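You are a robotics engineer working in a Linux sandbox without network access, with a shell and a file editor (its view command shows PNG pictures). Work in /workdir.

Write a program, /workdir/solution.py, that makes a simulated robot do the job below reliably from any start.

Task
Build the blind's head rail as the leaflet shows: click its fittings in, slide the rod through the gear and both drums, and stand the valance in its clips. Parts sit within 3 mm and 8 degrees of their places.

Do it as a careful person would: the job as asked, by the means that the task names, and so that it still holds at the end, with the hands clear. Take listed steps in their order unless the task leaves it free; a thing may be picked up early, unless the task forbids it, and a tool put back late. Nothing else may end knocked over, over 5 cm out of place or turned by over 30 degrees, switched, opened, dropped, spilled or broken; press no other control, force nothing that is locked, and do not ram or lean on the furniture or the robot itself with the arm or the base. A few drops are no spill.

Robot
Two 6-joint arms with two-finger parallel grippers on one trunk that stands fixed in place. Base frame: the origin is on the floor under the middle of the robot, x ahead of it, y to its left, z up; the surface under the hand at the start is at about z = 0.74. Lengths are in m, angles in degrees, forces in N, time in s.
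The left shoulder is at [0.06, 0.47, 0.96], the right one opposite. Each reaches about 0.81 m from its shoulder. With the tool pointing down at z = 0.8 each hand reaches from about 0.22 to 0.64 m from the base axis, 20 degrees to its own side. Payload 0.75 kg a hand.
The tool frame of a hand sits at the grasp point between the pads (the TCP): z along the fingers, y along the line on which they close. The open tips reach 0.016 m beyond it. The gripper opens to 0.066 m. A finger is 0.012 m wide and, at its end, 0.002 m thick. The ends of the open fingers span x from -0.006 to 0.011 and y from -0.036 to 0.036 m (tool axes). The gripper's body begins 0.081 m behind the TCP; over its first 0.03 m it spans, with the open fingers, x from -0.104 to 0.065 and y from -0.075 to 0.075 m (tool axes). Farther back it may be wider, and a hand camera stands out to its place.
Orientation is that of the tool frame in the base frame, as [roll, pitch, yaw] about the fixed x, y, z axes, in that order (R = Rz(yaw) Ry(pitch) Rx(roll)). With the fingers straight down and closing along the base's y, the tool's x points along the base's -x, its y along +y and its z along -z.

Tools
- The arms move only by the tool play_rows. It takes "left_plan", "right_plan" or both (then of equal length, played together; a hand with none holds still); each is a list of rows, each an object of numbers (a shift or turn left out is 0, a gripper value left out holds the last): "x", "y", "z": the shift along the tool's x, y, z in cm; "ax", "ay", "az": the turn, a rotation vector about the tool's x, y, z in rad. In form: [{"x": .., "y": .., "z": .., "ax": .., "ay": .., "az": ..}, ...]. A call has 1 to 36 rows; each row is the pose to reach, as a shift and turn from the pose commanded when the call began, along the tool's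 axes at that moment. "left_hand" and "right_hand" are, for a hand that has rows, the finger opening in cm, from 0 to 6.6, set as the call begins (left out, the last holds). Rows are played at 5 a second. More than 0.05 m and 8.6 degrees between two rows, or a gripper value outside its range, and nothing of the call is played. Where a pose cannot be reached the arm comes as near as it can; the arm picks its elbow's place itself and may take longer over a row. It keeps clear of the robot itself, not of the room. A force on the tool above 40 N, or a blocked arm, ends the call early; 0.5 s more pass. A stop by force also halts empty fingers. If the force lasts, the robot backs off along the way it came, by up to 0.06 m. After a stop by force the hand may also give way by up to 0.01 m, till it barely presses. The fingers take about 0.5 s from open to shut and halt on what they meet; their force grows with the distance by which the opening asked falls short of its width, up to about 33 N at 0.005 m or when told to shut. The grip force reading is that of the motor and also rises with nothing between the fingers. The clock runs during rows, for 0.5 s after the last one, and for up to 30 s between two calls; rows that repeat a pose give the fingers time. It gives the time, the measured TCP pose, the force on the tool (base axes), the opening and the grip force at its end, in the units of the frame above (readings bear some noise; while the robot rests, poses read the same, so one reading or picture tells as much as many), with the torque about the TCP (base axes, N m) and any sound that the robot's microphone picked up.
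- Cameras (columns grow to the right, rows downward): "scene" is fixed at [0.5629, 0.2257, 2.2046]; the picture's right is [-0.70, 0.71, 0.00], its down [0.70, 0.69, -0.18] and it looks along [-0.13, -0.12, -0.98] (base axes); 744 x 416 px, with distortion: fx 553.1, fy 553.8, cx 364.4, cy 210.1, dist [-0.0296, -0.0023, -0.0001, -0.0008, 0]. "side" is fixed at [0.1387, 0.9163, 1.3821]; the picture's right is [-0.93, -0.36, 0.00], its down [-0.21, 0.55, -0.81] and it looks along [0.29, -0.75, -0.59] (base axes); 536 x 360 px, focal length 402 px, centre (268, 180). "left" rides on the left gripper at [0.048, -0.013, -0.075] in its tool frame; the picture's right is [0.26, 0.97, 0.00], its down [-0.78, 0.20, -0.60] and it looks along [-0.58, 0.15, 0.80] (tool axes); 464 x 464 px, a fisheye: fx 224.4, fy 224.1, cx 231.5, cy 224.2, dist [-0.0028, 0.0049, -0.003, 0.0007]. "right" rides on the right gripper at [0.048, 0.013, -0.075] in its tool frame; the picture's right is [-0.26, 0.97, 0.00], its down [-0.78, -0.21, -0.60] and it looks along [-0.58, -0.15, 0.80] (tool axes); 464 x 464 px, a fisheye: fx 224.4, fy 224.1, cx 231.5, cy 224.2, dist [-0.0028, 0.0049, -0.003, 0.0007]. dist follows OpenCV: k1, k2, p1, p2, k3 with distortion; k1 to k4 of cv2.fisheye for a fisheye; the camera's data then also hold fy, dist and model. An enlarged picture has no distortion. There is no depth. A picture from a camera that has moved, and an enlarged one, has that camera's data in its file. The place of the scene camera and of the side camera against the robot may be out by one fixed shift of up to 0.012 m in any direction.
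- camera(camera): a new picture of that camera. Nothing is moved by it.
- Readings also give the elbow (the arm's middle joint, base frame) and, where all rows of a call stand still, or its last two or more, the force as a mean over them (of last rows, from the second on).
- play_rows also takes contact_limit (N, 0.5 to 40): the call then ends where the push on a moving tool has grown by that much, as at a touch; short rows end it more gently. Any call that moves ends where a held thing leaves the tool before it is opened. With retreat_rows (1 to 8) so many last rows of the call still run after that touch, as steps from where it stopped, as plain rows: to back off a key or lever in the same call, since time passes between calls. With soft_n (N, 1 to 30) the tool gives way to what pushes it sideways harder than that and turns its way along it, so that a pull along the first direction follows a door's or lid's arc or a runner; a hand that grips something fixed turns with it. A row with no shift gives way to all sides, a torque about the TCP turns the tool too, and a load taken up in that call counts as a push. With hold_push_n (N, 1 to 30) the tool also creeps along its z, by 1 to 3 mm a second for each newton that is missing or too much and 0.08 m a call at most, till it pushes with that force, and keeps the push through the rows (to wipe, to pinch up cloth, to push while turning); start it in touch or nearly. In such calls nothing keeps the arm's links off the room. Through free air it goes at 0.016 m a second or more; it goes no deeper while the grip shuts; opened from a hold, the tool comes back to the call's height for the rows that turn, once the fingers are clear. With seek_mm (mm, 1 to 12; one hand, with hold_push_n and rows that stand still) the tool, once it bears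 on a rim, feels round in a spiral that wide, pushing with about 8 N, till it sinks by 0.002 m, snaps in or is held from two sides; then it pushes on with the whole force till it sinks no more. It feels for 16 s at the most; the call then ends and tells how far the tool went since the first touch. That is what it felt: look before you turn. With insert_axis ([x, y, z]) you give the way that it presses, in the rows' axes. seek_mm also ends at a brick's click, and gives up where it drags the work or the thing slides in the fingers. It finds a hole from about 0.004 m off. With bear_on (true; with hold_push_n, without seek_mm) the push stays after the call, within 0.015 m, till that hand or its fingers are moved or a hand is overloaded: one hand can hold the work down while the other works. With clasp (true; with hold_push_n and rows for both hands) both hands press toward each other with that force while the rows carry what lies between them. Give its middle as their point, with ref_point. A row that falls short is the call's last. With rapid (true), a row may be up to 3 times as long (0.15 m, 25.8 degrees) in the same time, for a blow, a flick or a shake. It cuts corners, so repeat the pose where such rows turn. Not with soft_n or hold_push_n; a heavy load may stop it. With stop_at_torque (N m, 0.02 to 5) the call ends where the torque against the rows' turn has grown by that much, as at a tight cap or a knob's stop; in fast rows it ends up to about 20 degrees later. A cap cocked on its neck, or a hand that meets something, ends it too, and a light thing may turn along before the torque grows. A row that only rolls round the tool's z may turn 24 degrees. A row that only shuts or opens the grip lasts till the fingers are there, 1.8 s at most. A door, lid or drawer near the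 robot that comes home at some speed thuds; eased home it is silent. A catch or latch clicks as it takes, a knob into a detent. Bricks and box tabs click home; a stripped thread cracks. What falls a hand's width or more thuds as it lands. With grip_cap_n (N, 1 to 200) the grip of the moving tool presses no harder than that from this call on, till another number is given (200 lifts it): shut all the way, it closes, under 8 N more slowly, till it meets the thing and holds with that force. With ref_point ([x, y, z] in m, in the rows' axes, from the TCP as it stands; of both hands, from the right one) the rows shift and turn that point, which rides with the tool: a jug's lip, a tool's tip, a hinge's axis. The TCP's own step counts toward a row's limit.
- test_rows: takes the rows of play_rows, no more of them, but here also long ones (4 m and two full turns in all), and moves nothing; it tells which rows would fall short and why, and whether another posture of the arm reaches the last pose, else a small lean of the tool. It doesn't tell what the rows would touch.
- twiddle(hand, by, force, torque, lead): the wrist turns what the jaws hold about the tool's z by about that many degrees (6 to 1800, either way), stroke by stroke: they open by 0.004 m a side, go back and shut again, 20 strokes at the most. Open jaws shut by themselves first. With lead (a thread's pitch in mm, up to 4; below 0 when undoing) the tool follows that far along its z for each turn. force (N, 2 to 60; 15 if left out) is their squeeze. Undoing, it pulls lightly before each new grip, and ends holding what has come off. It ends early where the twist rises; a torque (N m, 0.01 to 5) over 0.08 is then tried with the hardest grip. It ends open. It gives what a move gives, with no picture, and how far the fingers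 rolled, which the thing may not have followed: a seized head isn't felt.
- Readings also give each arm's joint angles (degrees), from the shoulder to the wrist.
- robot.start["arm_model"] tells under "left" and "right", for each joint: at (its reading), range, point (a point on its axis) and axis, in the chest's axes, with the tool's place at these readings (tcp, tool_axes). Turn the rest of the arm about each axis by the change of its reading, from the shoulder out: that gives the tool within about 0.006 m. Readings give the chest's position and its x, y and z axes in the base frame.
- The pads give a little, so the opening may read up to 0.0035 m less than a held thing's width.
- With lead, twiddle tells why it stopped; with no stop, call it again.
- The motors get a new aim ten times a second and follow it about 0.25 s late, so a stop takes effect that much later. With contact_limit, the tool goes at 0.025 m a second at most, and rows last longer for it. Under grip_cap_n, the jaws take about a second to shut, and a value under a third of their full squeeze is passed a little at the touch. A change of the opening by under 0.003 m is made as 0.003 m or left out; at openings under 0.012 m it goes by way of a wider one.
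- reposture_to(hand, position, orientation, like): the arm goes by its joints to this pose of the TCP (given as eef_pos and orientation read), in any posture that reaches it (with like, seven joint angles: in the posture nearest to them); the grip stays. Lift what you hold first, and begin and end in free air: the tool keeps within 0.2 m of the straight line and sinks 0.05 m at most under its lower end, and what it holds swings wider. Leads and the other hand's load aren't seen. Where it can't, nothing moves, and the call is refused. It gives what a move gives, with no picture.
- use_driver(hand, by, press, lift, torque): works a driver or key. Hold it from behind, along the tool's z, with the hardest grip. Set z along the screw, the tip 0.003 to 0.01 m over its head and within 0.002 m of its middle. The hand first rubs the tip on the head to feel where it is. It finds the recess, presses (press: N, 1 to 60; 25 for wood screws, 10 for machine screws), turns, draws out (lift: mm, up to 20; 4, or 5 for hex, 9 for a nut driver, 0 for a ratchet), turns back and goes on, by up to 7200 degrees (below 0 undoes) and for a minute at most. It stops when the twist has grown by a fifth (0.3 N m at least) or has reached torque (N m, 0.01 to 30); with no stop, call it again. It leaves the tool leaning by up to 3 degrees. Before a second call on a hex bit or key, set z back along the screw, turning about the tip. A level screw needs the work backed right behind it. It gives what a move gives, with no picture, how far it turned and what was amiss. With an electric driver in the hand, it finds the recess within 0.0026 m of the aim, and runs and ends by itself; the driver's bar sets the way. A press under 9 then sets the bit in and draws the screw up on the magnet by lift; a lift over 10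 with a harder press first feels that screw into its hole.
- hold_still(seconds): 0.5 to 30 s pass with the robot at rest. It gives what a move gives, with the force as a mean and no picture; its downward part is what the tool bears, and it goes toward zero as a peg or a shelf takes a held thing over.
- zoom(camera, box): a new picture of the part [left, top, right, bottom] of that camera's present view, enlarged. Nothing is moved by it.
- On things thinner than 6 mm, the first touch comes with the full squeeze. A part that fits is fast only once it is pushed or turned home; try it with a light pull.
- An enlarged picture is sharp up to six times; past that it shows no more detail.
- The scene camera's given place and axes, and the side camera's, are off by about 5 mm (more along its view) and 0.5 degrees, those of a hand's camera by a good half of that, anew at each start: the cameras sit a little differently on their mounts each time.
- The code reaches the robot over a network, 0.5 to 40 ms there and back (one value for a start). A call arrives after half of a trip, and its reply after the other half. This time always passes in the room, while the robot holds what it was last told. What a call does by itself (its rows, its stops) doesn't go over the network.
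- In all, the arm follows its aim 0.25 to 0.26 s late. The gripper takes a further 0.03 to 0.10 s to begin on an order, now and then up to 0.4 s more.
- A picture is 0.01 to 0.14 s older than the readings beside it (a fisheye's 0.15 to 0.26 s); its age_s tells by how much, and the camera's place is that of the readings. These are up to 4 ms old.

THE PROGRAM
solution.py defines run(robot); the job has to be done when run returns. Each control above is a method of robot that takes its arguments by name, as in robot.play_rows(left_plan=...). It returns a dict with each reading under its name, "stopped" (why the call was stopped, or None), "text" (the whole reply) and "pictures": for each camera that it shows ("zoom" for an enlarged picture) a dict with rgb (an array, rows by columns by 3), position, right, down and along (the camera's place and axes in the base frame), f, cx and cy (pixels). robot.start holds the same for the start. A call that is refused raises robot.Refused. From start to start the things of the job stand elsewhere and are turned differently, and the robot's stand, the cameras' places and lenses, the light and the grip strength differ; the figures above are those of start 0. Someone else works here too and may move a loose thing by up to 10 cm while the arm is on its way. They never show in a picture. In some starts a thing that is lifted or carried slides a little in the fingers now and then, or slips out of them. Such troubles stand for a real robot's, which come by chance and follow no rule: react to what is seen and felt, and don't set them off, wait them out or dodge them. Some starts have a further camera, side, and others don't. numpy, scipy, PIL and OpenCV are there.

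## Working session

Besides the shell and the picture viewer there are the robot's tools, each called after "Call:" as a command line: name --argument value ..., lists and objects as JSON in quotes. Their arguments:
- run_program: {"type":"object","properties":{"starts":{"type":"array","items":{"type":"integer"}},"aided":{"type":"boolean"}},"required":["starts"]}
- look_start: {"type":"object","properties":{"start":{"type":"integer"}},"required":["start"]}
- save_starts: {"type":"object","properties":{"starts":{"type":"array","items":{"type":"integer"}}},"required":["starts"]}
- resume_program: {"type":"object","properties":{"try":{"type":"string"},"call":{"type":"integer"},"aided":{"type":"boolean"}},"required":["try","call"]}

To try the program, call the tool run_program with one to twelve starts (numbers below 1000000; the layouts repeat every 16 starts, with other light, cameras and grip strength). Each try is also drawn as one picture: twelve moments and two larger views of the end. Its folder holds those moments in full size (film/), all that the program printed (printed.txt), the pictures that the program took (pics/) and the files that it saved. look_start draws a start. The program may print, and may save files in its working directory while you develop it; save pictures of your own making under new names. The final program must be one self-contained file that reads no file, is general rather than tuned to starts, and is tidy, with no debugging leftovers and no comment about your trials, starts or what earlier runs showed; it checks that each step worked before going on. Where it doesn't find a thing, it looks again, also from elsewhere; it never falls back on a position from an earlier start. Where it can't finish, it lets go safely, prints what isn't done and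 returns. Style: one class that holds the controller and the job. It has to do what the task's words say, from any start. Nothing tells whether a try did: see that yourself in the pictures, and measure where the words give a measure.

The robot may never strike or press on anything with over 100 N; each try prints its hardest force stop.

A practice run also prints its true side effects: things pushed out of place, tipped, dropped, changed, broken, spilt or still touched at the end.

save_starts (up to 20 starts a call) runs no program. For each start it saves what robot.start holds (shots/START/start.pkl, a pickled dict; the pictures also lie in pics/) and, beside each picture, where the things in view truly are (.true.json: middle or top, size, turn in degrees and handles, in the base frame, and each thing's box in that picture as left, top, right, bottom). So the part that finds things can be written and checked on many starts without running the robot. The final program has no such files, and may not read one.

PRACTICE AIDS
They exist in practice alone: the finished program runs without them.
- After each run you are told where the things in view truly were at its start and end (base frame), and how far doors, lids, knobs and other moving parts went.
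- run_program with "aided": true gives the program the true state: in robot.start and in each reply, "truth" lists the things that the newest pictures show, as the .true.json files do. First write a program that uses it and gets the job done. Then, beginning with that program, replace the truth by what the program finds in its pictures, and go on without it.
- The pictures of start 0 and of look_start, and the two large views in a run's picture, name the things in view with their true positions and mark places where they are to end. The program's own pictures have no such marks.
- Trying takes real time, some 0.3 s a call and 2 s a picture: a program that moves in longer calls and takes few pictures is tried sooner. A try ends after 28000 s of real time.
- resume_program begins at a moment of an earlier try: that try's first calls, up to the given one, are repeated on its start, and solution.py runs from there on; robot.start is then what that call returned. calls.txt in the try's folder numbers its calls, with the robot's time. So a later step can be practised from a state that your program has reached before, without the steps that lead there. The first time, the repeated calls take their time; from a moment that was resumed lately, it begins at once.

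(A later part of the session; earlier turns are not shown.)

```bash
cd /workdir && ls -la && wc -l src/* && cat mk.py && cat src/a_geom.py
```

```text
total 57532
drwxr-xr-x  8 agent agent     4096 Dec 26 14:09 .
drwxr-xr-x 22 root  root      4096 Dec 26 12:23 ..
-rw-r--r--  1 agent agent      433 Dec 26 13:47 board.pkl
-rw-r--r--  1 agent agent     1728 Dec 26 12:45 cal.py
-rw-r--r--  1 agent agent     2052 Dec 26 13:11 cal2.py
-rw-r--r--  1 agent agent    77756 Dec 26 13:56 det.pkl
-rw-r--r--  1 agent agent     1298 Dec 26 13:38 dev.py
-rw-r--r--  1 agent agent     2087 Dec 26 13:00 e1.py
-rw-r--r--  1 agent agent      827 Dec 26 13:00 e2.py
-rw-r--r--  1 agent agent     3329 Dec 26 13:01 e3.py
-rw-r--r--  1 agent agent     1269 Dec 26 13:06 e4.py
-rw-r--r--  1 agent agent      442 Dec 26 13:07 e5.py
-rw-r--r--  1 agent agent      862 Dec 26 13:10 e6.py
-rw-r--r--  1 agent agent     1308 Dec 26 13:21 e7.py
-rw-r--r--  1 agent agent      552 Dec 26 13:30 e8.py
-rw-r--r--  1 agent agent     1095 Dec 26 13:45 f1.py
-rw-r--r--  1 agent agent     1189 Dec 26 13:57 f10.py
-rw-r--r--  1 agent agent     1225 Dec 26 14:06 f11.py
-rw-r--r--  1 agent agent     1426 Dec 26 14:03 f12.py
-rw-r--r--  1 agent agent     2734 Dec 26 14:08 f13.py
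-rw-r--r--  1 agent agent     1135 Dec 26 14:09 f14.py
-rw-r--r--  1 agent agent      262 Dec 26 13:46 f2.py
-rw-r--r--  1 agent agent     2090 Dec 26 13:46 f3.py
-rw-r--r--  1 agent agent     1866 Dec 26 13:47 f4.py
-rw-r--r--  1 agent agent      887 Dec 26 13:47 f5.py
-rw-r--r--  1 agent agent      874 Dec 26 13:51 f6.py
-rw-r--r--  1 agent agent     1084 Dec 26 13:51 f7.py
-rw-r--r--  1 agent agent      214 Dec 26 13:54 f8.py
-rw-r--r--  1 agent agent     1277 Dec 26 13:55 f9.py
-rw-r--r--  1 agent agent      490 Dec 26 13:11 finger.pkl
-rw-r--r--  1 agent agent   390014 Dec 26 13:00 kin.pkl
-rw-r--r--  1 agent agent     2273 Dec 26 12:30 lib0.py
-rw-r--r--  1 agent agent      255 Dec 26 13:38 mk.py
-rw-r--r--  1 agent agent     1692 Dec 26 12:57 models.py
-rw-r--r--  1 agent agent      867 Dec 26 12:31 mont.py
-rw-r--r--  1 agent agent     3281 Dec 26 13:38 old_chain.py
drwxr-xr-x  2 agent agent     4096 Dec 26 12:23 pics
-rw-r--r--  1 agent agent      947 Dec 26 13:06 plot.py
-rw-r--r--  1 agent agent 58176138 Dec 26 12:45 railviews.pkl
-rw-r--r--  1 agent agent     1278 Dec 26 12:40 rect.py
-rw-r--r--  1 agent agent      728 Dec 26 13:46 rest.pkl
drwxr-xr-x 41 agent agent     4096 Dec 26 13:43 runs
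drwxr-xr-x 18 agent agent     4096 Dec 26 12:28 shots
-rw-r--r--  1 agent agent    32477 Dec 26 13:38 solution.py
drwxr-xr-x  2 agent agent     4096 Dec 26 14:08 src
drwxr-xr-x  3 agent agent     4096 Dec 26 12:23 start0
-rw-r--r--  1 agent agent      991 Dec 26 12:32 stitch.py
-rw-r--r--  1 agent agent     1871 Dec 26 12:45 t1.py
-rw-r--r--  1 agent agent      447 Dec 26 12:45 t2.py
-rw-r--r--  1 agent agent      405 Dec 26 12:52 t3.py
-rw-r--r--  1 agent agent     2288 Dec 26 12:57 t4.py
-rw-r--r--  1 agent agent     1387 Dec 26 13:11 t5.py
-rw-r--r--  1 agent agent     2249 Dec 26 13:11 t6.py
-rw-r--r--  1 agent agent      215 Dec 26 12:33 truth.py
drwxr-xr-x  2 agent agent     4096 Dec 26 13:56 v
-rw-r--r--  1 agent agent     1548 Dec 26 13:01 x1.py
-rw-r--r--  1 agent agent     2725 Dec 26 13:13 x2.py
-rw-r--r--  1 agent agent     1420 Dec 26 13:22 x3.py
-rw-r--r--  1 agent agent     1905 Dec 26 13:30 x4.py
-rw-r--r--  1 agent agent     3409 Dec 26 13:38 x5.py
  198 src/a_geom.py
  219 src/b_fit.py
   76 src/c_arm.py
  140 src/d_shapes.py
  176 src/e_find.py
   96 src/m_class.py
  148 src/n_know.py
 1053 total
import sys,glob
def source(extra=()): return ''.join(open(f).read() for f in sorted(glob.glob('/workdir/src/[a-y]_*.py')))+''.join('\n\n'+open(f).read() for f in extra)
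if __name__=='__main__': open('/workdir/solution.py','w').write(source(sys.argv[1:]))
import math
from types import SimpleNamespace as Record

import cv2
import numpy as np
from scipy.spatial import ConvexHull
from scipy.spatial.transform import Rotation

MM = 0.001
DEG = math.pi / 180
X, Y, Z = np.eye(3)


# ---------------------------------------------------------------- rigid poses

def unit(v):
    return v / (np.linalg.norm(v, axis=-1, keepdims=True) + 1e-12)


def rotation(vector):
    return cv2.Rodrigues(np.asarray(vector, float))[0]


def rotvec(matrix):
    sine = 0.5 * np.array([matrix[2, 1] - matrix[1, 2], matrix[0, 2] - matrix[2, 0], matrix[1, 0] - matrix[0, 1]])
    size, cosine = math.sqrt(sine @ sine), 0.5 * (matrix[0, 0] + matrix[1, 1] + matrix[2, 2] - 1)
    if cosine < -0.9:
        return Rotation.from_matrix(matrix[:3, :3]).as_rotvec()
    return sine * (math.atan2(size, cosine) / size) if size > 1e-12 else sine


def pose(position=(0, 0, 0), axes=None):
    out = np.eye(4)
    out[:3, 3] = position
    if axes is not None:
        out[:3, :3] = axes
    return out


def shift(x=0.0, y=0.0, z=0.0):
    """A shift given in mm."""
    return pose((x * MM, y * MM, z * MM))


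def turn(axis, degrees):
    return pose(axes=rotation(axis * degrees * DEG))


def inverse(frame):
    return pose(-frame[:3, :3].T @ frame[:3, 3], frame[:3, :3].T)


def apply(frame, points):
    return np.asarray(points) @ frame[:3, :3].T + frame[:3, 3]


def nudge(frame, step):
    """The frame shifted by step[:3] and turned about its own origin by step[3:], both in the outer axes."""
    return pose(frame[:3, 3] + step[:3], rotation(step[3:]) @ frame[:3, :3])


def gap(goal, frame):
    """The step that nudges the frame onto the goal."""
    return np.concatenate([goal[:3, 3] - frame[:3, 3], rotvec(goal[:3, :3] @ frame[:3, :3].T)])


def cross_matrix(v):
    return np.array([[0, -v[2], v[1]], [v[2], 0, -v[0]], [-v[1], v[0], 0]])


# ---------------------------------------------------------------- solids made of convex pieces (corners in mm)

def box(xs, ys, zs):
    return np.array([(x, y, z) for x in xs for y in ys for z in zs], float)


def prism(span, outline):
    """An outline in (y, z), drawn out along x."""
    return np.array([(x, y, z) for x in span for y, z in outline], float)


def barrel(profile, y=0.0, z=0.0, sides=24):
    """A round piece along x, from a list of (x, radius)."""
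    angles = np.arange(sides) * 2 * math.pi / sides
    return np.array([(x, y + r * math.sin(a), z + r * math.cos(a)) for x, r in profile for a in angles])


def mirrored(piece, x=1, y=1):
    return piece * np.array([x, y, 1.0])


def piece_depths(body, points):
    """For each point and piece, how far the point lies outside the piece (below zero: inside)."""
    return np.maximum.reduceat(points @ body.planes[:, :3].T + body.planes[:, 3], body.starts, axis=1)


def solid(pieces, fillet=0.0, spacing=1.0):
    """A body with the planes of its pieces and with samples along the edges that a camera can show."""
    planes, starts, edges, corners, splits = [], [], [], [], []
    for piece in pieces:
        piece = np.asarray(piece, float) * MM
        hull = ConvexHull(piece)
        starts.append(len(planes))
        for plane in hull.equations:
            if all(plane[:3] @ other[:3] < 1 - 1e-7 for other in planes[starts[-1]:]):
                planes.append(plane)
        for face, others in enumerate(hull.neighbors):
            for k, other in enumerate(others):
                first, second = hull.equations[face, :3], hull.equations[other, :3]
                if other > face and first @ second < 1 - 1e-7:
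                    edges.append((np.delete(hull.simplices[face], k) + len(corners), first, second))
        corners.extend(piece)
        splits.append(len(corners))
    corners = np.array(corners)
    rows = []
    for (a, b), first, second in edges:
        count = max(1, int(np.linalg.norm(corners[b] - corners[a]) / (spacing * MM)))
        rows += [(a, b, (k + 0.5) / count, *first, *second) for k in range(count)]
    rows = np.array(rows)
    body = Record(planes=np.array(planes), starts=np.array(starts), corners=corners, splits=splits[:-1], spacing=spacing * MM)
    ends, part = rows[:, :2].astype(int), rows[:, 2:3]
    points = corners[ends[:, 0]] * (1 - part) + corners[ends[:, 1]] * part
    along, first, second = unit(corners[ends[:, 1]] - corners[ends[:, 0]]), rows[:, 3:6], rows[:, 6:9]
    across = np.cross(along, first)
    filled = sum(piece_depths(body, points + 0.1 * MM * (math.cos(a) * first + math.sin(a) * across)).min(1) < 0
                 for a in (np.arange(16) + 0.5) * math.pi / 8)
    sharp = (first * second).sum(1) < 0.9
    keep = np.where(sharp, (filled != 8) & (filled < 15), filled <= 8)
    body.points, body.along, body.first, body.second = points[keep], along[keep], first[keep], second[keep]
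    body.ends, body.part = ends[keep], part[keep]
    body.sharp, body.hollow = sharp[keep], filled[keep] > 8
    body.fillet = np.where(body.sharp & ~body.hollow, fillet * MM, 0.0)[:, None]
    body.rank = (np.arange(keep.sum()) * 0.6180339887) % 1
    body.low, body.high = corners.min(0), corners.max(0)
    body.centre, body.radius = (body.low + body.high) / 2, np.linalg.norm(body.high - body.low) / 2
    return body


def blocked(body, eye, points):
    """Which sight lines from the eye to the points (both in the body's frame) pass through the body."""
    out = np.zeros(len(points), bool)
    rays = points - eye
    with np.errstate(divide='ignore', invalid='ignore'):
        a, b = (body.low - eye) / rays, (body.high - eye) / rays
        near = np.maximum(np.minimum(a, b).max(1), 0) < np.minimum(np.maximum(a, b).min(1), 1)
        if near.any():
            slope = rays[near].astype(np.float32) @ body.planes[:, :3].T.astype(np.float32) + np.float32(1e-12)
            cut = -(body.planes[:, :3] @ eye + body.planes[:, 3]).astype(np.float32) / slope
            enter = np.maximum.reduceat(np.where(slope < 0, cut, 0), body.starts, axis=1)
            leave = np.minimum.reduceat(np.where(slope > 0, cut, 1), body.starts, axis=1)
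            out[near] = (np.maximum(enter, 0) < np.minimum(leave, 1)).any(1)
    return out


# ---------------------------------------------------------------- cameras

def camera_pose(picture):
    axes = np.array([picture['right'], picture['down'], picture['along']], float).T
    u, _, vt = np.linalg.svd(axes)
    return pose(picture['position'], u @ vt)


def project(picture, points):
    """Pixels of points that are given in the camera's frame."""
    x, y, z = points[..., 0], points[..., 1], points[..., 2]
    model, k = picture.get('model'), picture.get('dist')
    if model == 'fisheye':
        r = np.hypot(x, y) + 1e-12
        angle = np.arctan2(r, z)
        a2 = angle * angle
        scale = angle * (1 + a2 * (k[0] + a2 * (k[1] + a2 * (k[2] + a2 * k[3])))) / r
        x, y = x * scale, y * scale
    else:
        z = np.maximum(z, 1e-4)
        x, y = x / z, y / z
        if k is not None:
            r2 = np.minimum(x * x + y * y, 2.0)
            gain = 1 + r2 * (k[0] + r2 * (k[1] + r2 * k[4]))
            x, y = (x * gain + 2 * k[2] * x * y + k[3] * (r2 + 2 * x * x),
                    y * gain + k[2] * (r2 + 2 * y * y) + 2 * k[3] * x * y)
    return np.stack([picture['f'] * x + picture['cx'] - 0.5,
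                     picture.get('fy', picture['f']) * y + picture['cy'] - 0.5], -1)


def in_picture(picture, points, pixels, margin=4):
    height, width = picture['rgb'].shape[:2]
    inside = ((pixels[..., 0] > margin) & (pixels[..., 0] < width - 1 - margin) & (pixels[..., 1] > margin)
              & (pixels[..., 1] < height - 1 - margin) & (points[..., 2] > 0.01))
    if picture.get('model') == 'fisheye':
        inside &= np.hypot(pixels[..., 0] - picture['cx'], pixels[..., 1] - picture['cy']) < 1.04 * picture['f']
    return inside


def sample(image, pixels):
    pixels = np.asarray(pixels, np.float32)
    flat = pixels.reshape(-1, 1, 2) if pixels.ndim == 2 else pixels
    out = cv2.remap(image, flat[..., 0], flat[..., 1], cv2.INTER_LINEAR, borderMode=cv2.BORDER_REPLICATE)
    return out[:, 0] if pixels.ndim == 2 else out
```

```bash
cd /workdir && cat src/b_fit.py src/c_arm.py
```

```text
# ---------------------------------------------------------------- fitting the edges of solids to a picture

def prepare(picture):
    """Adds the smoothed picture and its colour gradients, scaled so that 1 is a faint edge."""
    if 'slopes' not in picture:
        raw = np.asarray(picture['rgb'], np.float32)
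        smooth = cv2.GaussianBlur(raw, (0, 0), 0.8)
        slopes = [cv2.Sobel(smooth, cv2.CV_32F, 1 - k, k, scale=0.125) for k in (0, 1)]
        size = np.sqrt((slopes[0] ** 2 + slopes[1] ** 2).mean(2))
        noise = float(np.percentile(size[::3, ::3], 35))
        picture.update(smooth=smooth, slopes=slopes,
                       faint=0.4 + 2.0 * noise + 0.012 * cv2.blur(smooth.mean(2), (5, 5)))
    return picture


def edge_samples(picture, items, index, step=3.0, most=500):
    """The visible edge samples of one of the items, a list of (body, its pose in the camera's frame)."""
    body, frame = items[index][:2]
    eye = inverse(frame)[:3, 3]
    sight = eye - body.points
    first, second = (sight * body.first).sum(1), (sight * body.second).sum(1)
    distance = np.linalg.norm(sight, axis=1)
    outline = first * second < 0
    density = body.spacing * picture['f'] / distance / step
    chosen = np.flatnonzero((outline | (body.sharp & (first > 0))) & (body.rank < density))
    seen = apply(frame, body.points[chosen])
    chosen = chosen[in_picture(picture, seen, project(picture, seen))]
    if len(chosen) > 2 * most:
        chosen = chosen[body.rank[chosen] < np.minimum(density[chosen], 1) * 2 * most / len(chosen)]
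    sight, n1, n2 = unit(sight[chosen]), body.first[chosen], body.second[chosen]
    outward = unit(np.cross(body.along[chosen], sight))
    outward *= np.sign((outward * (n1 + n2)).sum(1, keepdims=True) + 1e-12)
    probes = apply(frame, body.points[chosen] + 0.3 * MM * sight + 0.05 * MM * unit(n1 + n2))
    clear = np.ones(len(chosen), bool)
    for other, place, *_ in items:
        back = inverse(place)
        clear[clear] = ~blocked(other, back[:3, 3], apply(back, probes[clear]))
    clear &= np.linalg.norm(np.cross(body.along[chosen], sight), axis=1) > 0.3
    bulge = np.where(outline[chosen, None], outward, unit(n1 + n2))
    core = (n1 + n2) / np.maximum(1 + (n1 * n2).sum(1, keepdims=True), 0.5)
    points = body.points[chosen] + body.fillet[chosen] * (bulge - core)
    weight = np.where(body.hollow[chosen], 0.4, np.where(outline[chosen], 1.0, 0.6))
    chosen = chosen[clear]
    return Record(index=chosen, points=points[clear], along=body.along[chosen], outward=outward[clear],
                  weight=weight[clear], outline=outline[chosen] & ~body.hollow[chosen])


def edge_geometry(picture, frame, edges):
    """Pixels, outward normals in the picture, and how a nudge of the pose moves each sample along its normal."""
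    points = apply(frame, edges.points)
    pixels = project(picture, points)
    rates = np.stack([project(picture, points + 1e-6 * axis) - pixels for axis in (X, Y, Z)], -1) * 1e6
    tangent = unit(np.einsum('nij,nj->ni', rates, edges.along @ frame[:3, :3].T))
    normal = np.stack([-tangent[:, 1], tangent[:, 0]], -1)
    pull = np.einsum('ni,nij->nj', normal, rates)
    sign = np.sign((pull * (edges.outward @ frame[:3, :3].T)).sum(1, keepdims=True) + 1e-12)
    pull *= sign
    return pixels, normal * sign, np.hstack([pull, np.cross(points - frame[:3, 3], pull)])


def edge_profiles(picture, pixels, normal, reach):
    """How clearly the picture shows an edge of each sample's direction, pixel by pixel along its normal."""
    offsets = np.arange(-reach, reach + 1, dtype=np.float32)
    spots = pixels[:, None] + offsets[None, :, None] * normal[:, None]
    gx, gy = (sample(slope, spots) for slope in picture['slopes'])
    nx, ny = normal[:, None, :1].astype(np.float32), normal[:, None, 1:].astype(np.float32)
    across = np.sqrt(((gx * nx + gy * ny) ** 2).mean(2))
    along = np.sqrt(((gy * nx - gx * ny) ** 2).mean(2))
    strength = np.maximum(across - 1.2 * along, 0) / sample(picture['faint'], spots)
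    left, middle, right = across[:, :-2], across[:, 1:-1], across[:, 2:]
    peak = (middle >= left) & (middle > right)
    fine = 0.5 * (left - right) / np.minimum(left - 2 * middle + right, -1e-6)
    quality = strength[:, 1:-1] ** 2 / (1.5 + strength[:, 1:-1] ** 2) * (0.7 + 0.3 * np.tanh(strength[:, 1:-1] / 6))
    return offsets[1:-1] + np.clip(fine, -0.5, 0.5), np.where(peak, quality, 0)


def match_edges(picture, items, frames, samples, reach):
    """For all samples: the candidate edges, and the rates by which the items' nudges move the samples."""
    rows, offsets, qualities = [], [], []
    for k, (frame, edges) in enumerate(zip(frames, samples)):
        if len(edges.points):
            pixels, normal, rates = edge_geometry(picture, frame, edges)
            offset, quality = edge_profiles(picture, pixels, normal, reach)
            row = np.zeros((len(rates), 6 * len(frames)))
            row[:, 6 * k:6 * k + 6] = rates
            rows.append(row)
            offsets.append(offset)
            qualities.append(quality)
    return np.vstack(rows), np.vstack(offsets), np.vstack(qualities)


def best_match(offsets, qualities, moved, width):
    miss = offsets - moved[:, None]
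    support = qualities * np.exp(-0.5 * (miss / width) ** 2)
    best = support.argmax(1)[:, None]
    return np.take_along_axis(miss, best, 1)[:, 0], np.take_along_axis(support, best, 1)[:, 0]


def fit_edges(picture, items, count, spread, search=True, trust=0.05):
    """Fits the first `count` items to the picture; the others only hide things.

    `spread` maps independent unit errors to the items' nudges. The result holds the fitted poses, the
    information that the picture gives on their nudges, and for each item the share of its edges that were found.
    """
    prepare(picture)
    start = [item[1] for item in items[:count]]

    def placed(errors):
        steps = (spread @ errors).reshape(-1, 6)
        return [nudge(frame, step) for frame, step in zip(start, steps)]

    def visible(frames, step, most):
        scene = [(item[0], frame) for item, frame in zip(items, frames)] + list(items[count:])
        return [edge_samples(picture, scene, k, step, most) for k in range(count)]

    def descend(errors, rates, offsets, qualities, weight, widths):
        change = np.zeros(len(errors))
        for width in widths:
            miss, support = best_match(offsets, qualities, rates @ change, width)
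            pull = weight * support / (support + 0.25) * trust * 4 / width ** 2
            change += np.linalg.solve(rates.T @ (rates * pull[:, None]) + np.eye(len(errors)),
                                      rates.T @ (pull * miss) - errors - change)
        miss, support = best_match(offsets, qualities, rates @ change, widths[-1])
        merit = (weight * support).sum() * trust * 4 - 0.5 * (errors + change) @ (errors + change)
        return errors + change, merit

    guesses = [np.zeros(spread.shape[1])]
    samples = visible(start, 5.0, 160)
    if sum(len(edges.points) for edges in samples) < 8:
        return None
    if search:
        guesses += coarse_guesses(picture, start, samples, spread)
    outcomes = []
    for errors in guesses:
        frames = placed(errors)
        if errors.any():
            samples = visible(frames, 5.0, 160)
        if sum(len(edges.points) for edges in samples) >= 8:
            weight = np.concatenate([edges.weight for edges in samples])
            for reach, widths in ((9, (3.0, 2.5, 2.0)), (5, (1.6, 1.2, 1.0))):
                rates, offsets, qualities = match_edges(picture, items, placed(errors), samples, reach)
                errors, merit = descend(errors, rates @ spread, offsets, qualities, weight, widths)
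            outcomes.append((merit, errors))
    errors = max(outcomes, key=lambda outcome: outcome[0])[1]
    samples = visible(placed(errors), 2.5, 450)
    weight = np.concatenate([edges.weight for edges in samples])
    if len(weight) < 8:
        return None
    for widths in ((1.2, 1.0, 0.8), (0.8, 0.7, 0.7)):
        rates, offsets, qualities = match_edges(picture, items, placed(errors), samples, 4)
        before = errors
        errors, _ = descend(errors, rates @ spread, offsets, qualities, weight, widths)
    miss, support = best_match(offsets, qualities, rates @ spread @ (errors - before), 0.8)
    pull = weight * support / (support + 0.25) * trust * 4 / 0.7 ** 2
    owner = np.concatenate([np.full(len(edges.points), k) for k, edges in enumerate(samples)])
    amount = np.bincount(owner, weight, count)
    return Record(frames=placed(errors), errors=errors, information=rates.T @ (rates * pull[:, None]),
                  gradient=rates.T @ (pull * miss), amount=amount, samples=samples, miss=miss, support=support,
                  found=np.bincount(owner, weight * support, count) / np.maximum(amount, 1e-9))


def direction_maps(picture, window, cell):
    """For eight directions: how clearly each cell of the window shows an edge that runs that way."""
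    gx, gy = (slope[window] for slope in picture['slopes'])
    xx, yy, xy = (a[..., 0] * b[..., 0] + a[..., 1] * b[..., 1] + a[..., 2] * b[..., 2]
                  for a, b in ((gx, gx), (gy, gy), (gx, gy)))
    size = np.hypot(xx - yy, 2 * xy) + np.float32(1e-6)
    strength = size / (3 * picture['faint'][window] ** 2)
    quality = strength / (3 + strength) * (0.6 + 0.4 * strength / (40 + strength))
    cosine, sine = (xx - yy) / size, 2 * xy / size
    maps = []
    for k in range(8):
        match = np.maximum(cosine * np.float32(math.cos(k * math.pi / 4)) + sine * np.float32(math.sin(k * math.pi / 4)), 0)
        maps.append(cv2.dilate(quality * match * match, np.ones((cell, cell), np.uint8), anchor=(0, 0))[::cell, ::cell])
    return np.stack(maps, -1)


def coarse_guesses(picture, frames, samples, spread, keep=3):
    """Errors within the spread under which the samples fall near edges of their own direction."""
    pixels, normals, rates = [], [], []
    for k, (frame, edges) in enumerate(zip(frames, samples)):
        if len(edges.points):
            here, normal, _ = edge_geometry(picture, frame, edges)
            steps = [project(picture, apply(nudge(frame, 1e-5 * step), edges.points)) - here for step in np.eye(6)]
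            pixels.append(here)
            normals.append(normal)
            rates.append(np.stack(steps, -1) * 1e5 @ spread[6 * k:6 * k + 6])
    pixels, normals, rates = np.vstack(pixels), np.vstack(normals), np.vstack(rates)
    weight = np.concatenate([edges.weight for edges in samples]).astype(np.float32)
    _, sizes, axes = np.linalg.svd(rates.reshape(-1, rates.shape[2]) / math.sqrt(len(rates)), full_matrices=False)
    axes, sizes = axes[sizes > 0.3], sizes[sizes > 0.3]
    if not len(sizes) or sizes[0] < 0.8:
        return []
    rates = (rates @ axes.T).astype(np.float32)
    reach = min(3.5 * sizes[0] + 6, 120)
    left, top = np.maximum(pixels.min(0) - reach, 0).astype(int)
    right, bottom = (pixels.max(0) + reach).astype(int)
    cell = 2 if sizes[0] > 4 else 1
    maps = direction_maps(picture, (slice(top, bottom), slice(left, right)), cell)
    direction = np.rint(np.arctan2(normals[:, 1], normals[:, 0]) * 8 / math.pi).astype(int)[:, None] % 8
    base = ((pixels - (left, top) + 0.5) / cell).astype(np.float32)
    random = np.random.default_rng(0)
    crowd = random.normal(size=(1500, len(sizes))) * 1.25
    for width in np.geomspace(max(sizes[0] / 3.5, 1.8), 1.3, 4):
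        span = 2 * int(0.7 * width / cell + 0.5) + 1
        field = cv2.GaussianBlur(cv2.dilate(maps, np.ones((span, span), np.uint8)), (0, 0), 0.6 * width / cell)
        field -= 0.5 * cv2.blur(field, (4 * span + 5, 4 * span + 5))
        u, v = (np.clip(base[:, k:k + 1] + rates[:, k] @ (crowd.T / cell).astype(np.float32), 0,
                        field.shape[1 - k] - 1).astype(np.int32) for k in (0, 1))
        merit = weight @ field[v, u, direction] / weight.sum() - 0.002 * (crowd ** 2).sum(1)
        order, leaders = np.argsort(-merit)[:300], []
        while len(order) and len(leaders) < 10:
            leaders.append(crowd[order[0]])
            order = order[np.linalg.norm((crowd[order] - leaders[-1]) * sizes, axis=1) > 1.5 * width]
        scatter = np.minimum(0.8 * width / sizes, 0.8)
        crowd = np.vstack([leaders] + [leader + random.normal(size=(90, len(sizes))) * scatter for leader in leaders])
    return [leader @ axes for leader in leaders[:keep]]


# ---------------------------------------------------------------- the arms: turning base, shoulder, elbow, ball wrist

USED_JOINTS = [0, 1, 3, 4, 5, 6]
FRICTION = np.array([0.30, 0.58, 0.40, 0.10, 0.10, 0.35]) * DEG     # how far a moving joint trails its aim
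GIVE = np.array([1.33, 0.21, 0.24, 0.90, 0.45, 5.00]) * DEG         # how far a joint yields to 1 N m
DOWN = pose(axes=np.diag([-1.0, 1.0, -1.0]))


def arm_chain(model, chest):
    """An arm's measures, with joint angles that count in the same sense on both sides."""
    points, side = np.array(model['point']), math.copysign(1, model['axis'][0][2])
    signs, upper = np.array([side, 1, 1, side, 1, side]), points[3] - points[1]
    limits = np.array(model['range'])[USED_JOINTS] * signs[:, None] * DEG
    return Record(signs=signs, shoulder=np.asarray(chest) + points[1], upper=np.linalg.norm(upper),
                  fore=np.linalg.norm(points[5] - points[3]), hand=np.linalg.norm(model['tcp'] - points[5]),
                  kink=math.atan2(upper @ np.cross(model['axis'][1], Z), upper[2]) - model['at'][1] * DEG,
                  low=limits.min(1), high=limits.max(1))


def spin_y(angle):
    c, s = math.cos(angle), math.sin(angle)
    return np.array([[c, 0, s], [0, 1, 0], [-s, 0, c]])


def spin_z(angle):
    c, s = math.cos(angle), math.sin(angle)
    return np.array([[c, -s, 0], [s, c, 0], [0, 0, 1]])


def links(chain, q):
    """The tool's pose, and for each joint its axis and a point on it."""
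    base = spin_z(q[0])
    elbow = chain.shoulder + (base @ spin_y(q[1] + chain.kink))[:, 2] * chain.upper
    fore = base @ spin_y(q[1] + q[2])
    wrist = elbow + fore[:, 2] * chain.fore
    rolled = fore @ spin_z(q[3])
    tool = rolled @ spin_y(q[4]) @ spin_z(q[5])
    axes = np.array([Z, base[:, 1], base[:, 1], fore[:, 2], rolled[:, 1], tool[:, 2]])
    points = np.array([chain.shoulder, chain.shoulder, elbow, wrist, wrist, wrist])
    return pose(wrist + tool[:, 2] * chain.hand, tool), axes, points


def forward(chain, q):
    return links(chain, q)[0]


def joint_rates(chain, q, point):
    """How each joint nudges a frame at this point that rides on the tool."""
    _, axes, points = links(chain, q)
    return np.vstack([np.cross(axes, point - points).T, axes.T])


def solve_joints(chain, tool):
    """The joints for a tool pose, elbow up and wrist bent down, limits aside; None if it is out of reach."""
    x, y, z = tool[:3, 3] - tool[:3, 2] * chain.hand - chain.shoulder
    bend = (x * x + y * y + z * z - chain.upper ** 2 - chain.fore ** 2) / (2 * chain.upper * chain.fore)
    if abs(bend) >= 1:
        return None
    bend, swing = math.acos(bend), math.atan2(y, x)
    lean = math.atan2(math.hypot(x, y), z) - math.atan2(math.sin(bend), chain.upper / chain.fore + math.cos(bend))
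    w = (spin_z(swing) @ spin_y(lean + bend)).T @ tool[:3, :3]
    return np.array([swing, lean - chain.kink, bend + chain.kink, math.atan2(w[1, 2], w[0, 2]),
                     math.acos(max(-1.0, min(1.0, w[2, 2]))), math.atan2(w[2, 1], -w[2, 0])])


def sag(chain, q):
    """How far the arm's own weight bends each joint past its aim."""
    tool, axes, points = links(chain, q)
    shoulder, _, elbow, wrist = points[:4]
    hand = wrist + 0.105 * tool[:3, 2] - 0.007 * tool[:3, 0]
    weights = np.array([[0, 0, 0], [5.6, 5.0, 4.9], [0, 5.0, 4.9], [0, 0, 4.9], [0, 0, 4.9], [0, 0, 4.9]])
    centres = np.array([shoulder + 0.67 * (elbow - shoulder), elbow + 0.62 * (wrist - elbow), hand])
    levers = weights @ centres - weights.sum(1, keepdims=True) * points
    return GIVE * (axes[:, 1] * levers[:, 0] - axes[:, 0] * levers[:, 1])
```

```bash
cd /workdir && cat src/d_shapes.py
```

```text
# ---------------------------------------------------------------- the gripper (mm, in the tool's frame)

TABLE = 0.74
OPEN = 0.066
TIP = shift(3.8, 0, 15.6)       # the middle between the fingertips


def finger_pieces():
    """The finger on the +y side of the shut gripper."""
    def corners(x, z, outer):
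        return [(x, 0.098 * (15.65 - z) - 0.1, z), (x, outer, z)]

    front, back = corners(19.2, -38.5, 25.7), corners(-22.9, -44.6, 28.5)
    knuckle = [p for a in np.arange(24) * math.pi / 12 for p in corners(21.1 + 7.8 * math.sin(a), 7.8 * math.cos(a) - 51.3, 24.2)]
    root = front + corners(-22.9, -44.6, 24.2) + corners(-26.3, -56, 24.2) + corners(21.1, -56, 24.2)
    return [np.vstack([box((-1.4, 9.0), (-0.1, 0.02), (15.65,)), front, back]), np.array(knuckle), np.array(root)]


def hand_probes():
    """Points on the hand's surface: their places, how they move with the opening, and the room that each needs."""
    rows = []
    for depth in (0, 2, 4.5, 7, 10, 13, 16, 20, 24, 28, 33, 38, 44, 50, 57, 65, 74, 85):
        x0, x1, y0, y1 = (np.interp(depth, (0, 54, 62, 85), side) for side in
                          ((-2, -21.5, -26, -27), (9.5, 21, 29, 27), (0, 5.3, 6, 6), (0.8, 26, 26, 24)))
        xs = np.linspace(x0, x1, 5)
        ring = [(x, y1) for x in xs] + [(x, y0) for x in xs[::2]] + [(x, (y0 + y1) / 2) for x in (x0, x1)]
        rows += [(x, side * y, 15.65 - depth, side / 2, max(depth - 25, 0) * 0.06) for x, y in ring for side in (1, -1)]
    body = [box(np.linspace(-27, 27, 4), np.linspace(-75, 75, 11), (-81,)), box((-27, 27), (-75, -38, 0, 38, 75), (-105,)),
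            box((43, 54, 65), (-24, -8, 8, 24), (-73, -90)), box((-104, -85, -66, -47), (-21, 0, 21), (-94, -125)),
            box((-35, 35), (-35, 35), (-140, -175, -215))]
    rows = np.array(rows + [(*point, 0, 5) for point in np.vstack(body)])
    return Record(points=rows[:, :3] * MM, spread=rows[:, 3:4] * Y, room=rows[:, 4] * MM)


FINGERS = [solid([mirrored(piece, 1, side) for piece in finger_pieces()]) for side in (1, -1)]
FINGER_ROOTS = [solid([box((-24, 19), (-side * 6, side * 22), (-81, -54))], spacing=20) for side in (1, -1)]
PALM = solid([box((-27, 30), (-75, 75), (-110, -80))], spacing=20)
HAND = hand_probes()
PLATFORM = solid([box((-200, 185), (-605, 605), (780, 835))], spacing=50)


# ---------------------------------------------------------------- the kit (mm; x along the rail, z up)

def both_ways(piece, x=-1, y=1):
    return [piece, mirrored(piece, x, y)]


def rail_pieces():
    ribs = (-220.6, -205.2, -187.2, -157.1, -121.8, -77.7, 77.7, 121.8, 150.1, 186.3, 205.2, 220.6)
    nubs = [x + side * 10.9 for x in (-139, 0, 139) for side in (1, -1)]
    return ([box((-222, 222), (-28.5, 28.5), (0, 1.9))] + both_ways(box((-222, 222), (26.1, 28.5), (0, 39.8)), 1, -1)
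            + [box((x - 1, x + 1), (-15.1, 15.1), (1.9, 7.5)) for x in ribs]
            + [box((x - 1.5, x + 1.5), (-28.5, -26.1), (39.8, 42.5)) for x in nubs])


def rest_pieces():
    blocks = [((-13, 63), (0, 6)), ((-12.9, 8.6), (6, 16)), ((-12.9, -5.3), (6, 22.2)), ((5.3, 8.6), (6, 22.2)),
              ((33.4, 39.4), (6, 25.8)), ((47.3, 53.4), (6, 25.8))]
    return [box((-110, 110), (15.2, 35), (0, 6))] + [p for ys, zs in blocks for p in both_ways(box((110, 130), ys, zs))]


def board_pieces():
    return ([box((-150, 150), (-30, 30), (0, 6)), box((-6, 144), (0, 1.8), (6, 40))]
            + [box((x - 12.5, x + 12.5), (y - 0.8, y + 0.8), (6, 8.6)) for x in (-115, -40) for y in (-12.8, 12.8)])


def cradle_pieces():
    post = prism((15, 20), [(7.55, 3.2), (20.1, 3.2), (20.1, 34.6), (11, 34.6), (7.55, 24.7)])
    return ([box((-20, 20), (-25, 25), (0, 3.2))] + both_ways(box((15, 20), (-7.55, 7.55), (3.2, 13.4)))
            + both_ways(post) + both_ways(mirrored(post, 1, -1)))


def clip_pieces():
    span = (-7.9, 7.9)
    return [prism(span, [(-3, 0), (0, 4.1), (0, 42), (-1.4, 42), (-3, 40.4)]), box(span, (0, 6.4), (38.2, 42)),
            prism(span, [(3.3, 38.2), (6.4, 38.2), (6.4, 26.1), (4.6, 26.1), (3.3, 28.6)]), box(span, (-13.1, -3), (0, 4.1)),
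            prism(span, [(-13.1, 4.1), (-10, 4.1), (-10, 16.2), (-12, 21.2), (-13.1, 21.2)])]


def resting_poses(body, twins):
    """The poses in which the body can lie on a level top, the steadiest first."""
    cells = np.random.default_rng(0).uniform(body.low, body.high, (4000, 3))
    middle = cells[piece_depths(body, cells).min(1) < 0].mean(0)
    planes, found = ConvexHull(body.corners).equations, []
    for plane in planes[np.argsort(-(planes[:, :3] @ middle + planes[:, 3]))]:
        down = plane[:3]
        if any((twin[:3, :3] @ down) @ other[2, :3] < -0.97 for _, other in found for twin in twins):
            continue
        forth = unit(np.cross(Y if abs(down[1]) < 0.8 else Z, -down))
        frame = pose((0, 0, -plane[3]), [forth, np.cross(-down, forth), -down])
        corners = apply(frame, body.corners)
        foot = ConvexHull(corners[corners[:, 2] < 0.01 * MM, :2]).equations
        margin = -(foot[:, :2] @ apply(frame, middle)[:2] + foot[:, 2]).max()
        if margin > 0.8 * MM:
            frame[:2, 3] = -apply(frame, body.centre)[:2]
            found.append((margin / apply(frame, middle)[2], frame))
    return [frame for _, frame in sorted(found, key=lambda one: -one[0])]


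def kind(name, pieces, tint, fillet=0.0, spacing=1.0, twins=(), rolls=False, count=1, rests=None):
    """A kind of thing. Its twins are the turns about its middle that leave it looking the same."""
    body = solid(pieces, fillet, spacing)
    twins = [np.eye(4)] + [pose(body.centre) @ turn(axis, 180) @ pose(-body.centre) for axis in twins]
    return Record(name=name, body=body, tint=np.float32(tint), twins=twins, rolls=rolls, count=count,
                  long=body.radius > 0.1, rests=rests or resting_poses(body, twins))


# A tint is a list of shades: (brightness, red, blue) against the table in logarithms, then their spreads.
WHITE = [(0.6, -0.13, 0.09, 0.4, 0.05, 0.07)]
GREY = [(0.4, -0.18, 0.16, 0.35, 0.05, 0.06)]
CREAM = [(0.67, -0.1, -0.01, 0.3, 0.04, 0.06)]
BLUE = [(0.0, -0.58, 0.52, 0.45, 0.2, 0.16)]
WOOD = [(0.4, 0.065, -0.16, 0.25, 0.04, 0.08), (-0.35, 0.2, -0.38, 0.3, 0.05, 0.1)]
BLACK = [(-0.25, -0.125, 0.125, 0.35, 0.05, 0.06), (-1.15, -0.04, 0.06, 0.3, 0.08, 0.1)]
BRASS = [(0.1, 0.04, -0.6, 0.5, 0.07, 0.2)]
ORANGE = [(0.5, 0.14, -0.32, 0.25, 0.06, 0.2), (-0.1, 0.29, -0.7, 0.3, 0.05, 0.18), (-0.85, 0.41, -1.0, 0.35, 0.08, 0.22)]

LEVEL = [np.eye(4)]
RAIL = kind('head rail', rail_pieces(), WHITE, 0.3, 1.5, rests=LEVEL)
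REST = kind('rest', rest_pieces(), WOOD, 0.0, 1.5, rests=LEVEL)
BOARD = kind('board', board_pieces(), WOOD, 0.0, 1.5, rests=LEVEL)
LEAFLET = kind('leaflet', [prism((-210, 210), [(0, 0), (148, 257), (149, 256.4), (1, 0)])], WHITE, 0.0, 3.0, rests=LEVEL)
ROD = kind('tilt rod', [barrel([(-176, 1.5), (-168, 3.46), (168, 3.46), (176, 1.5)], sides=6)], GREY, 0.0, 1.5,
           (X, Y, Z), rolls=True, rests=[shift(z=3) @ turn(X, 30)])
VALANCE = kind('valance', [box((-225, 225), (-3, 3), (0, 52))], WHITE, 0.3, 1.5, (Z,), rests=LEVEL)
GEAR = kind('tilt gear', [box((-13, 13), (-25, 25), (0, 8.4)), barrel([(-13, 13), (13, 13)], 0, 20.6)]
            + both_ways(box((-11.2, 11.2), (10.7, 22.8), (8.4, 28.8)), 1, -1), GREY, 0.8, twins=(Z,))
LOCK = kind('cord lock', [box((-16, 16), (-25, 25), (0, 8.3))] + both_ways(box((12.3, 16), (-20, 20), (8.3, 31.7)))
            + both_ways(barrel([(-12.3, 4.8), (12.3, 4.8)], 8.1, 23.6, 16), 1, -1), BLACK + BRASS, 0.5, twins=(Z,))
CRADLE = kind('drum cradle', cradle_pieces(), CREAM, 0.3, twins=(Z,), count=2)
DRUM = kind('ladder drum', [barrel([(-20, 7), (20, 7)]), barrel([(-13.5, 11.6), (-12, 13), (12, 13), (13.5, 11.6)])],
            BLUE, twins=(X, Y, Z), rolls=True, count=2, rests=[shift(z=13), shift(z=20) @ turn(Y, 90)])
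COVER = kind('drum cover', [box((-21, 21), (-22, 22), (7.3, 9.7)), box((-4.9, 4.9), (-14.7, 14.7), (9.7, 19.8))]
             + both_ways(prism((15, 20), [(-9.2, 7.3), (9.2, 7.3), (-7, 0), (7, 0)])), GREY, 0.3, twins=(Z,), count=2)
PLATE = kind('end plate', [box((-5.5, 5.5), (-25.5, 25.5), (0, 36.7))], BLACK, 0.3, twins=(X, Y, Z), count=2)
CLIP = kind('valance clip', clip_pieces(), ORANGE, 0.2, 0.7, count=3)
CLIP.rests.sort(key=lambda rest: -abs(rest[2, 0]))
FITTINGS = [GEAR, LOCK, CRADLE, DRUM, COVER, PLATE, CLIP]
```

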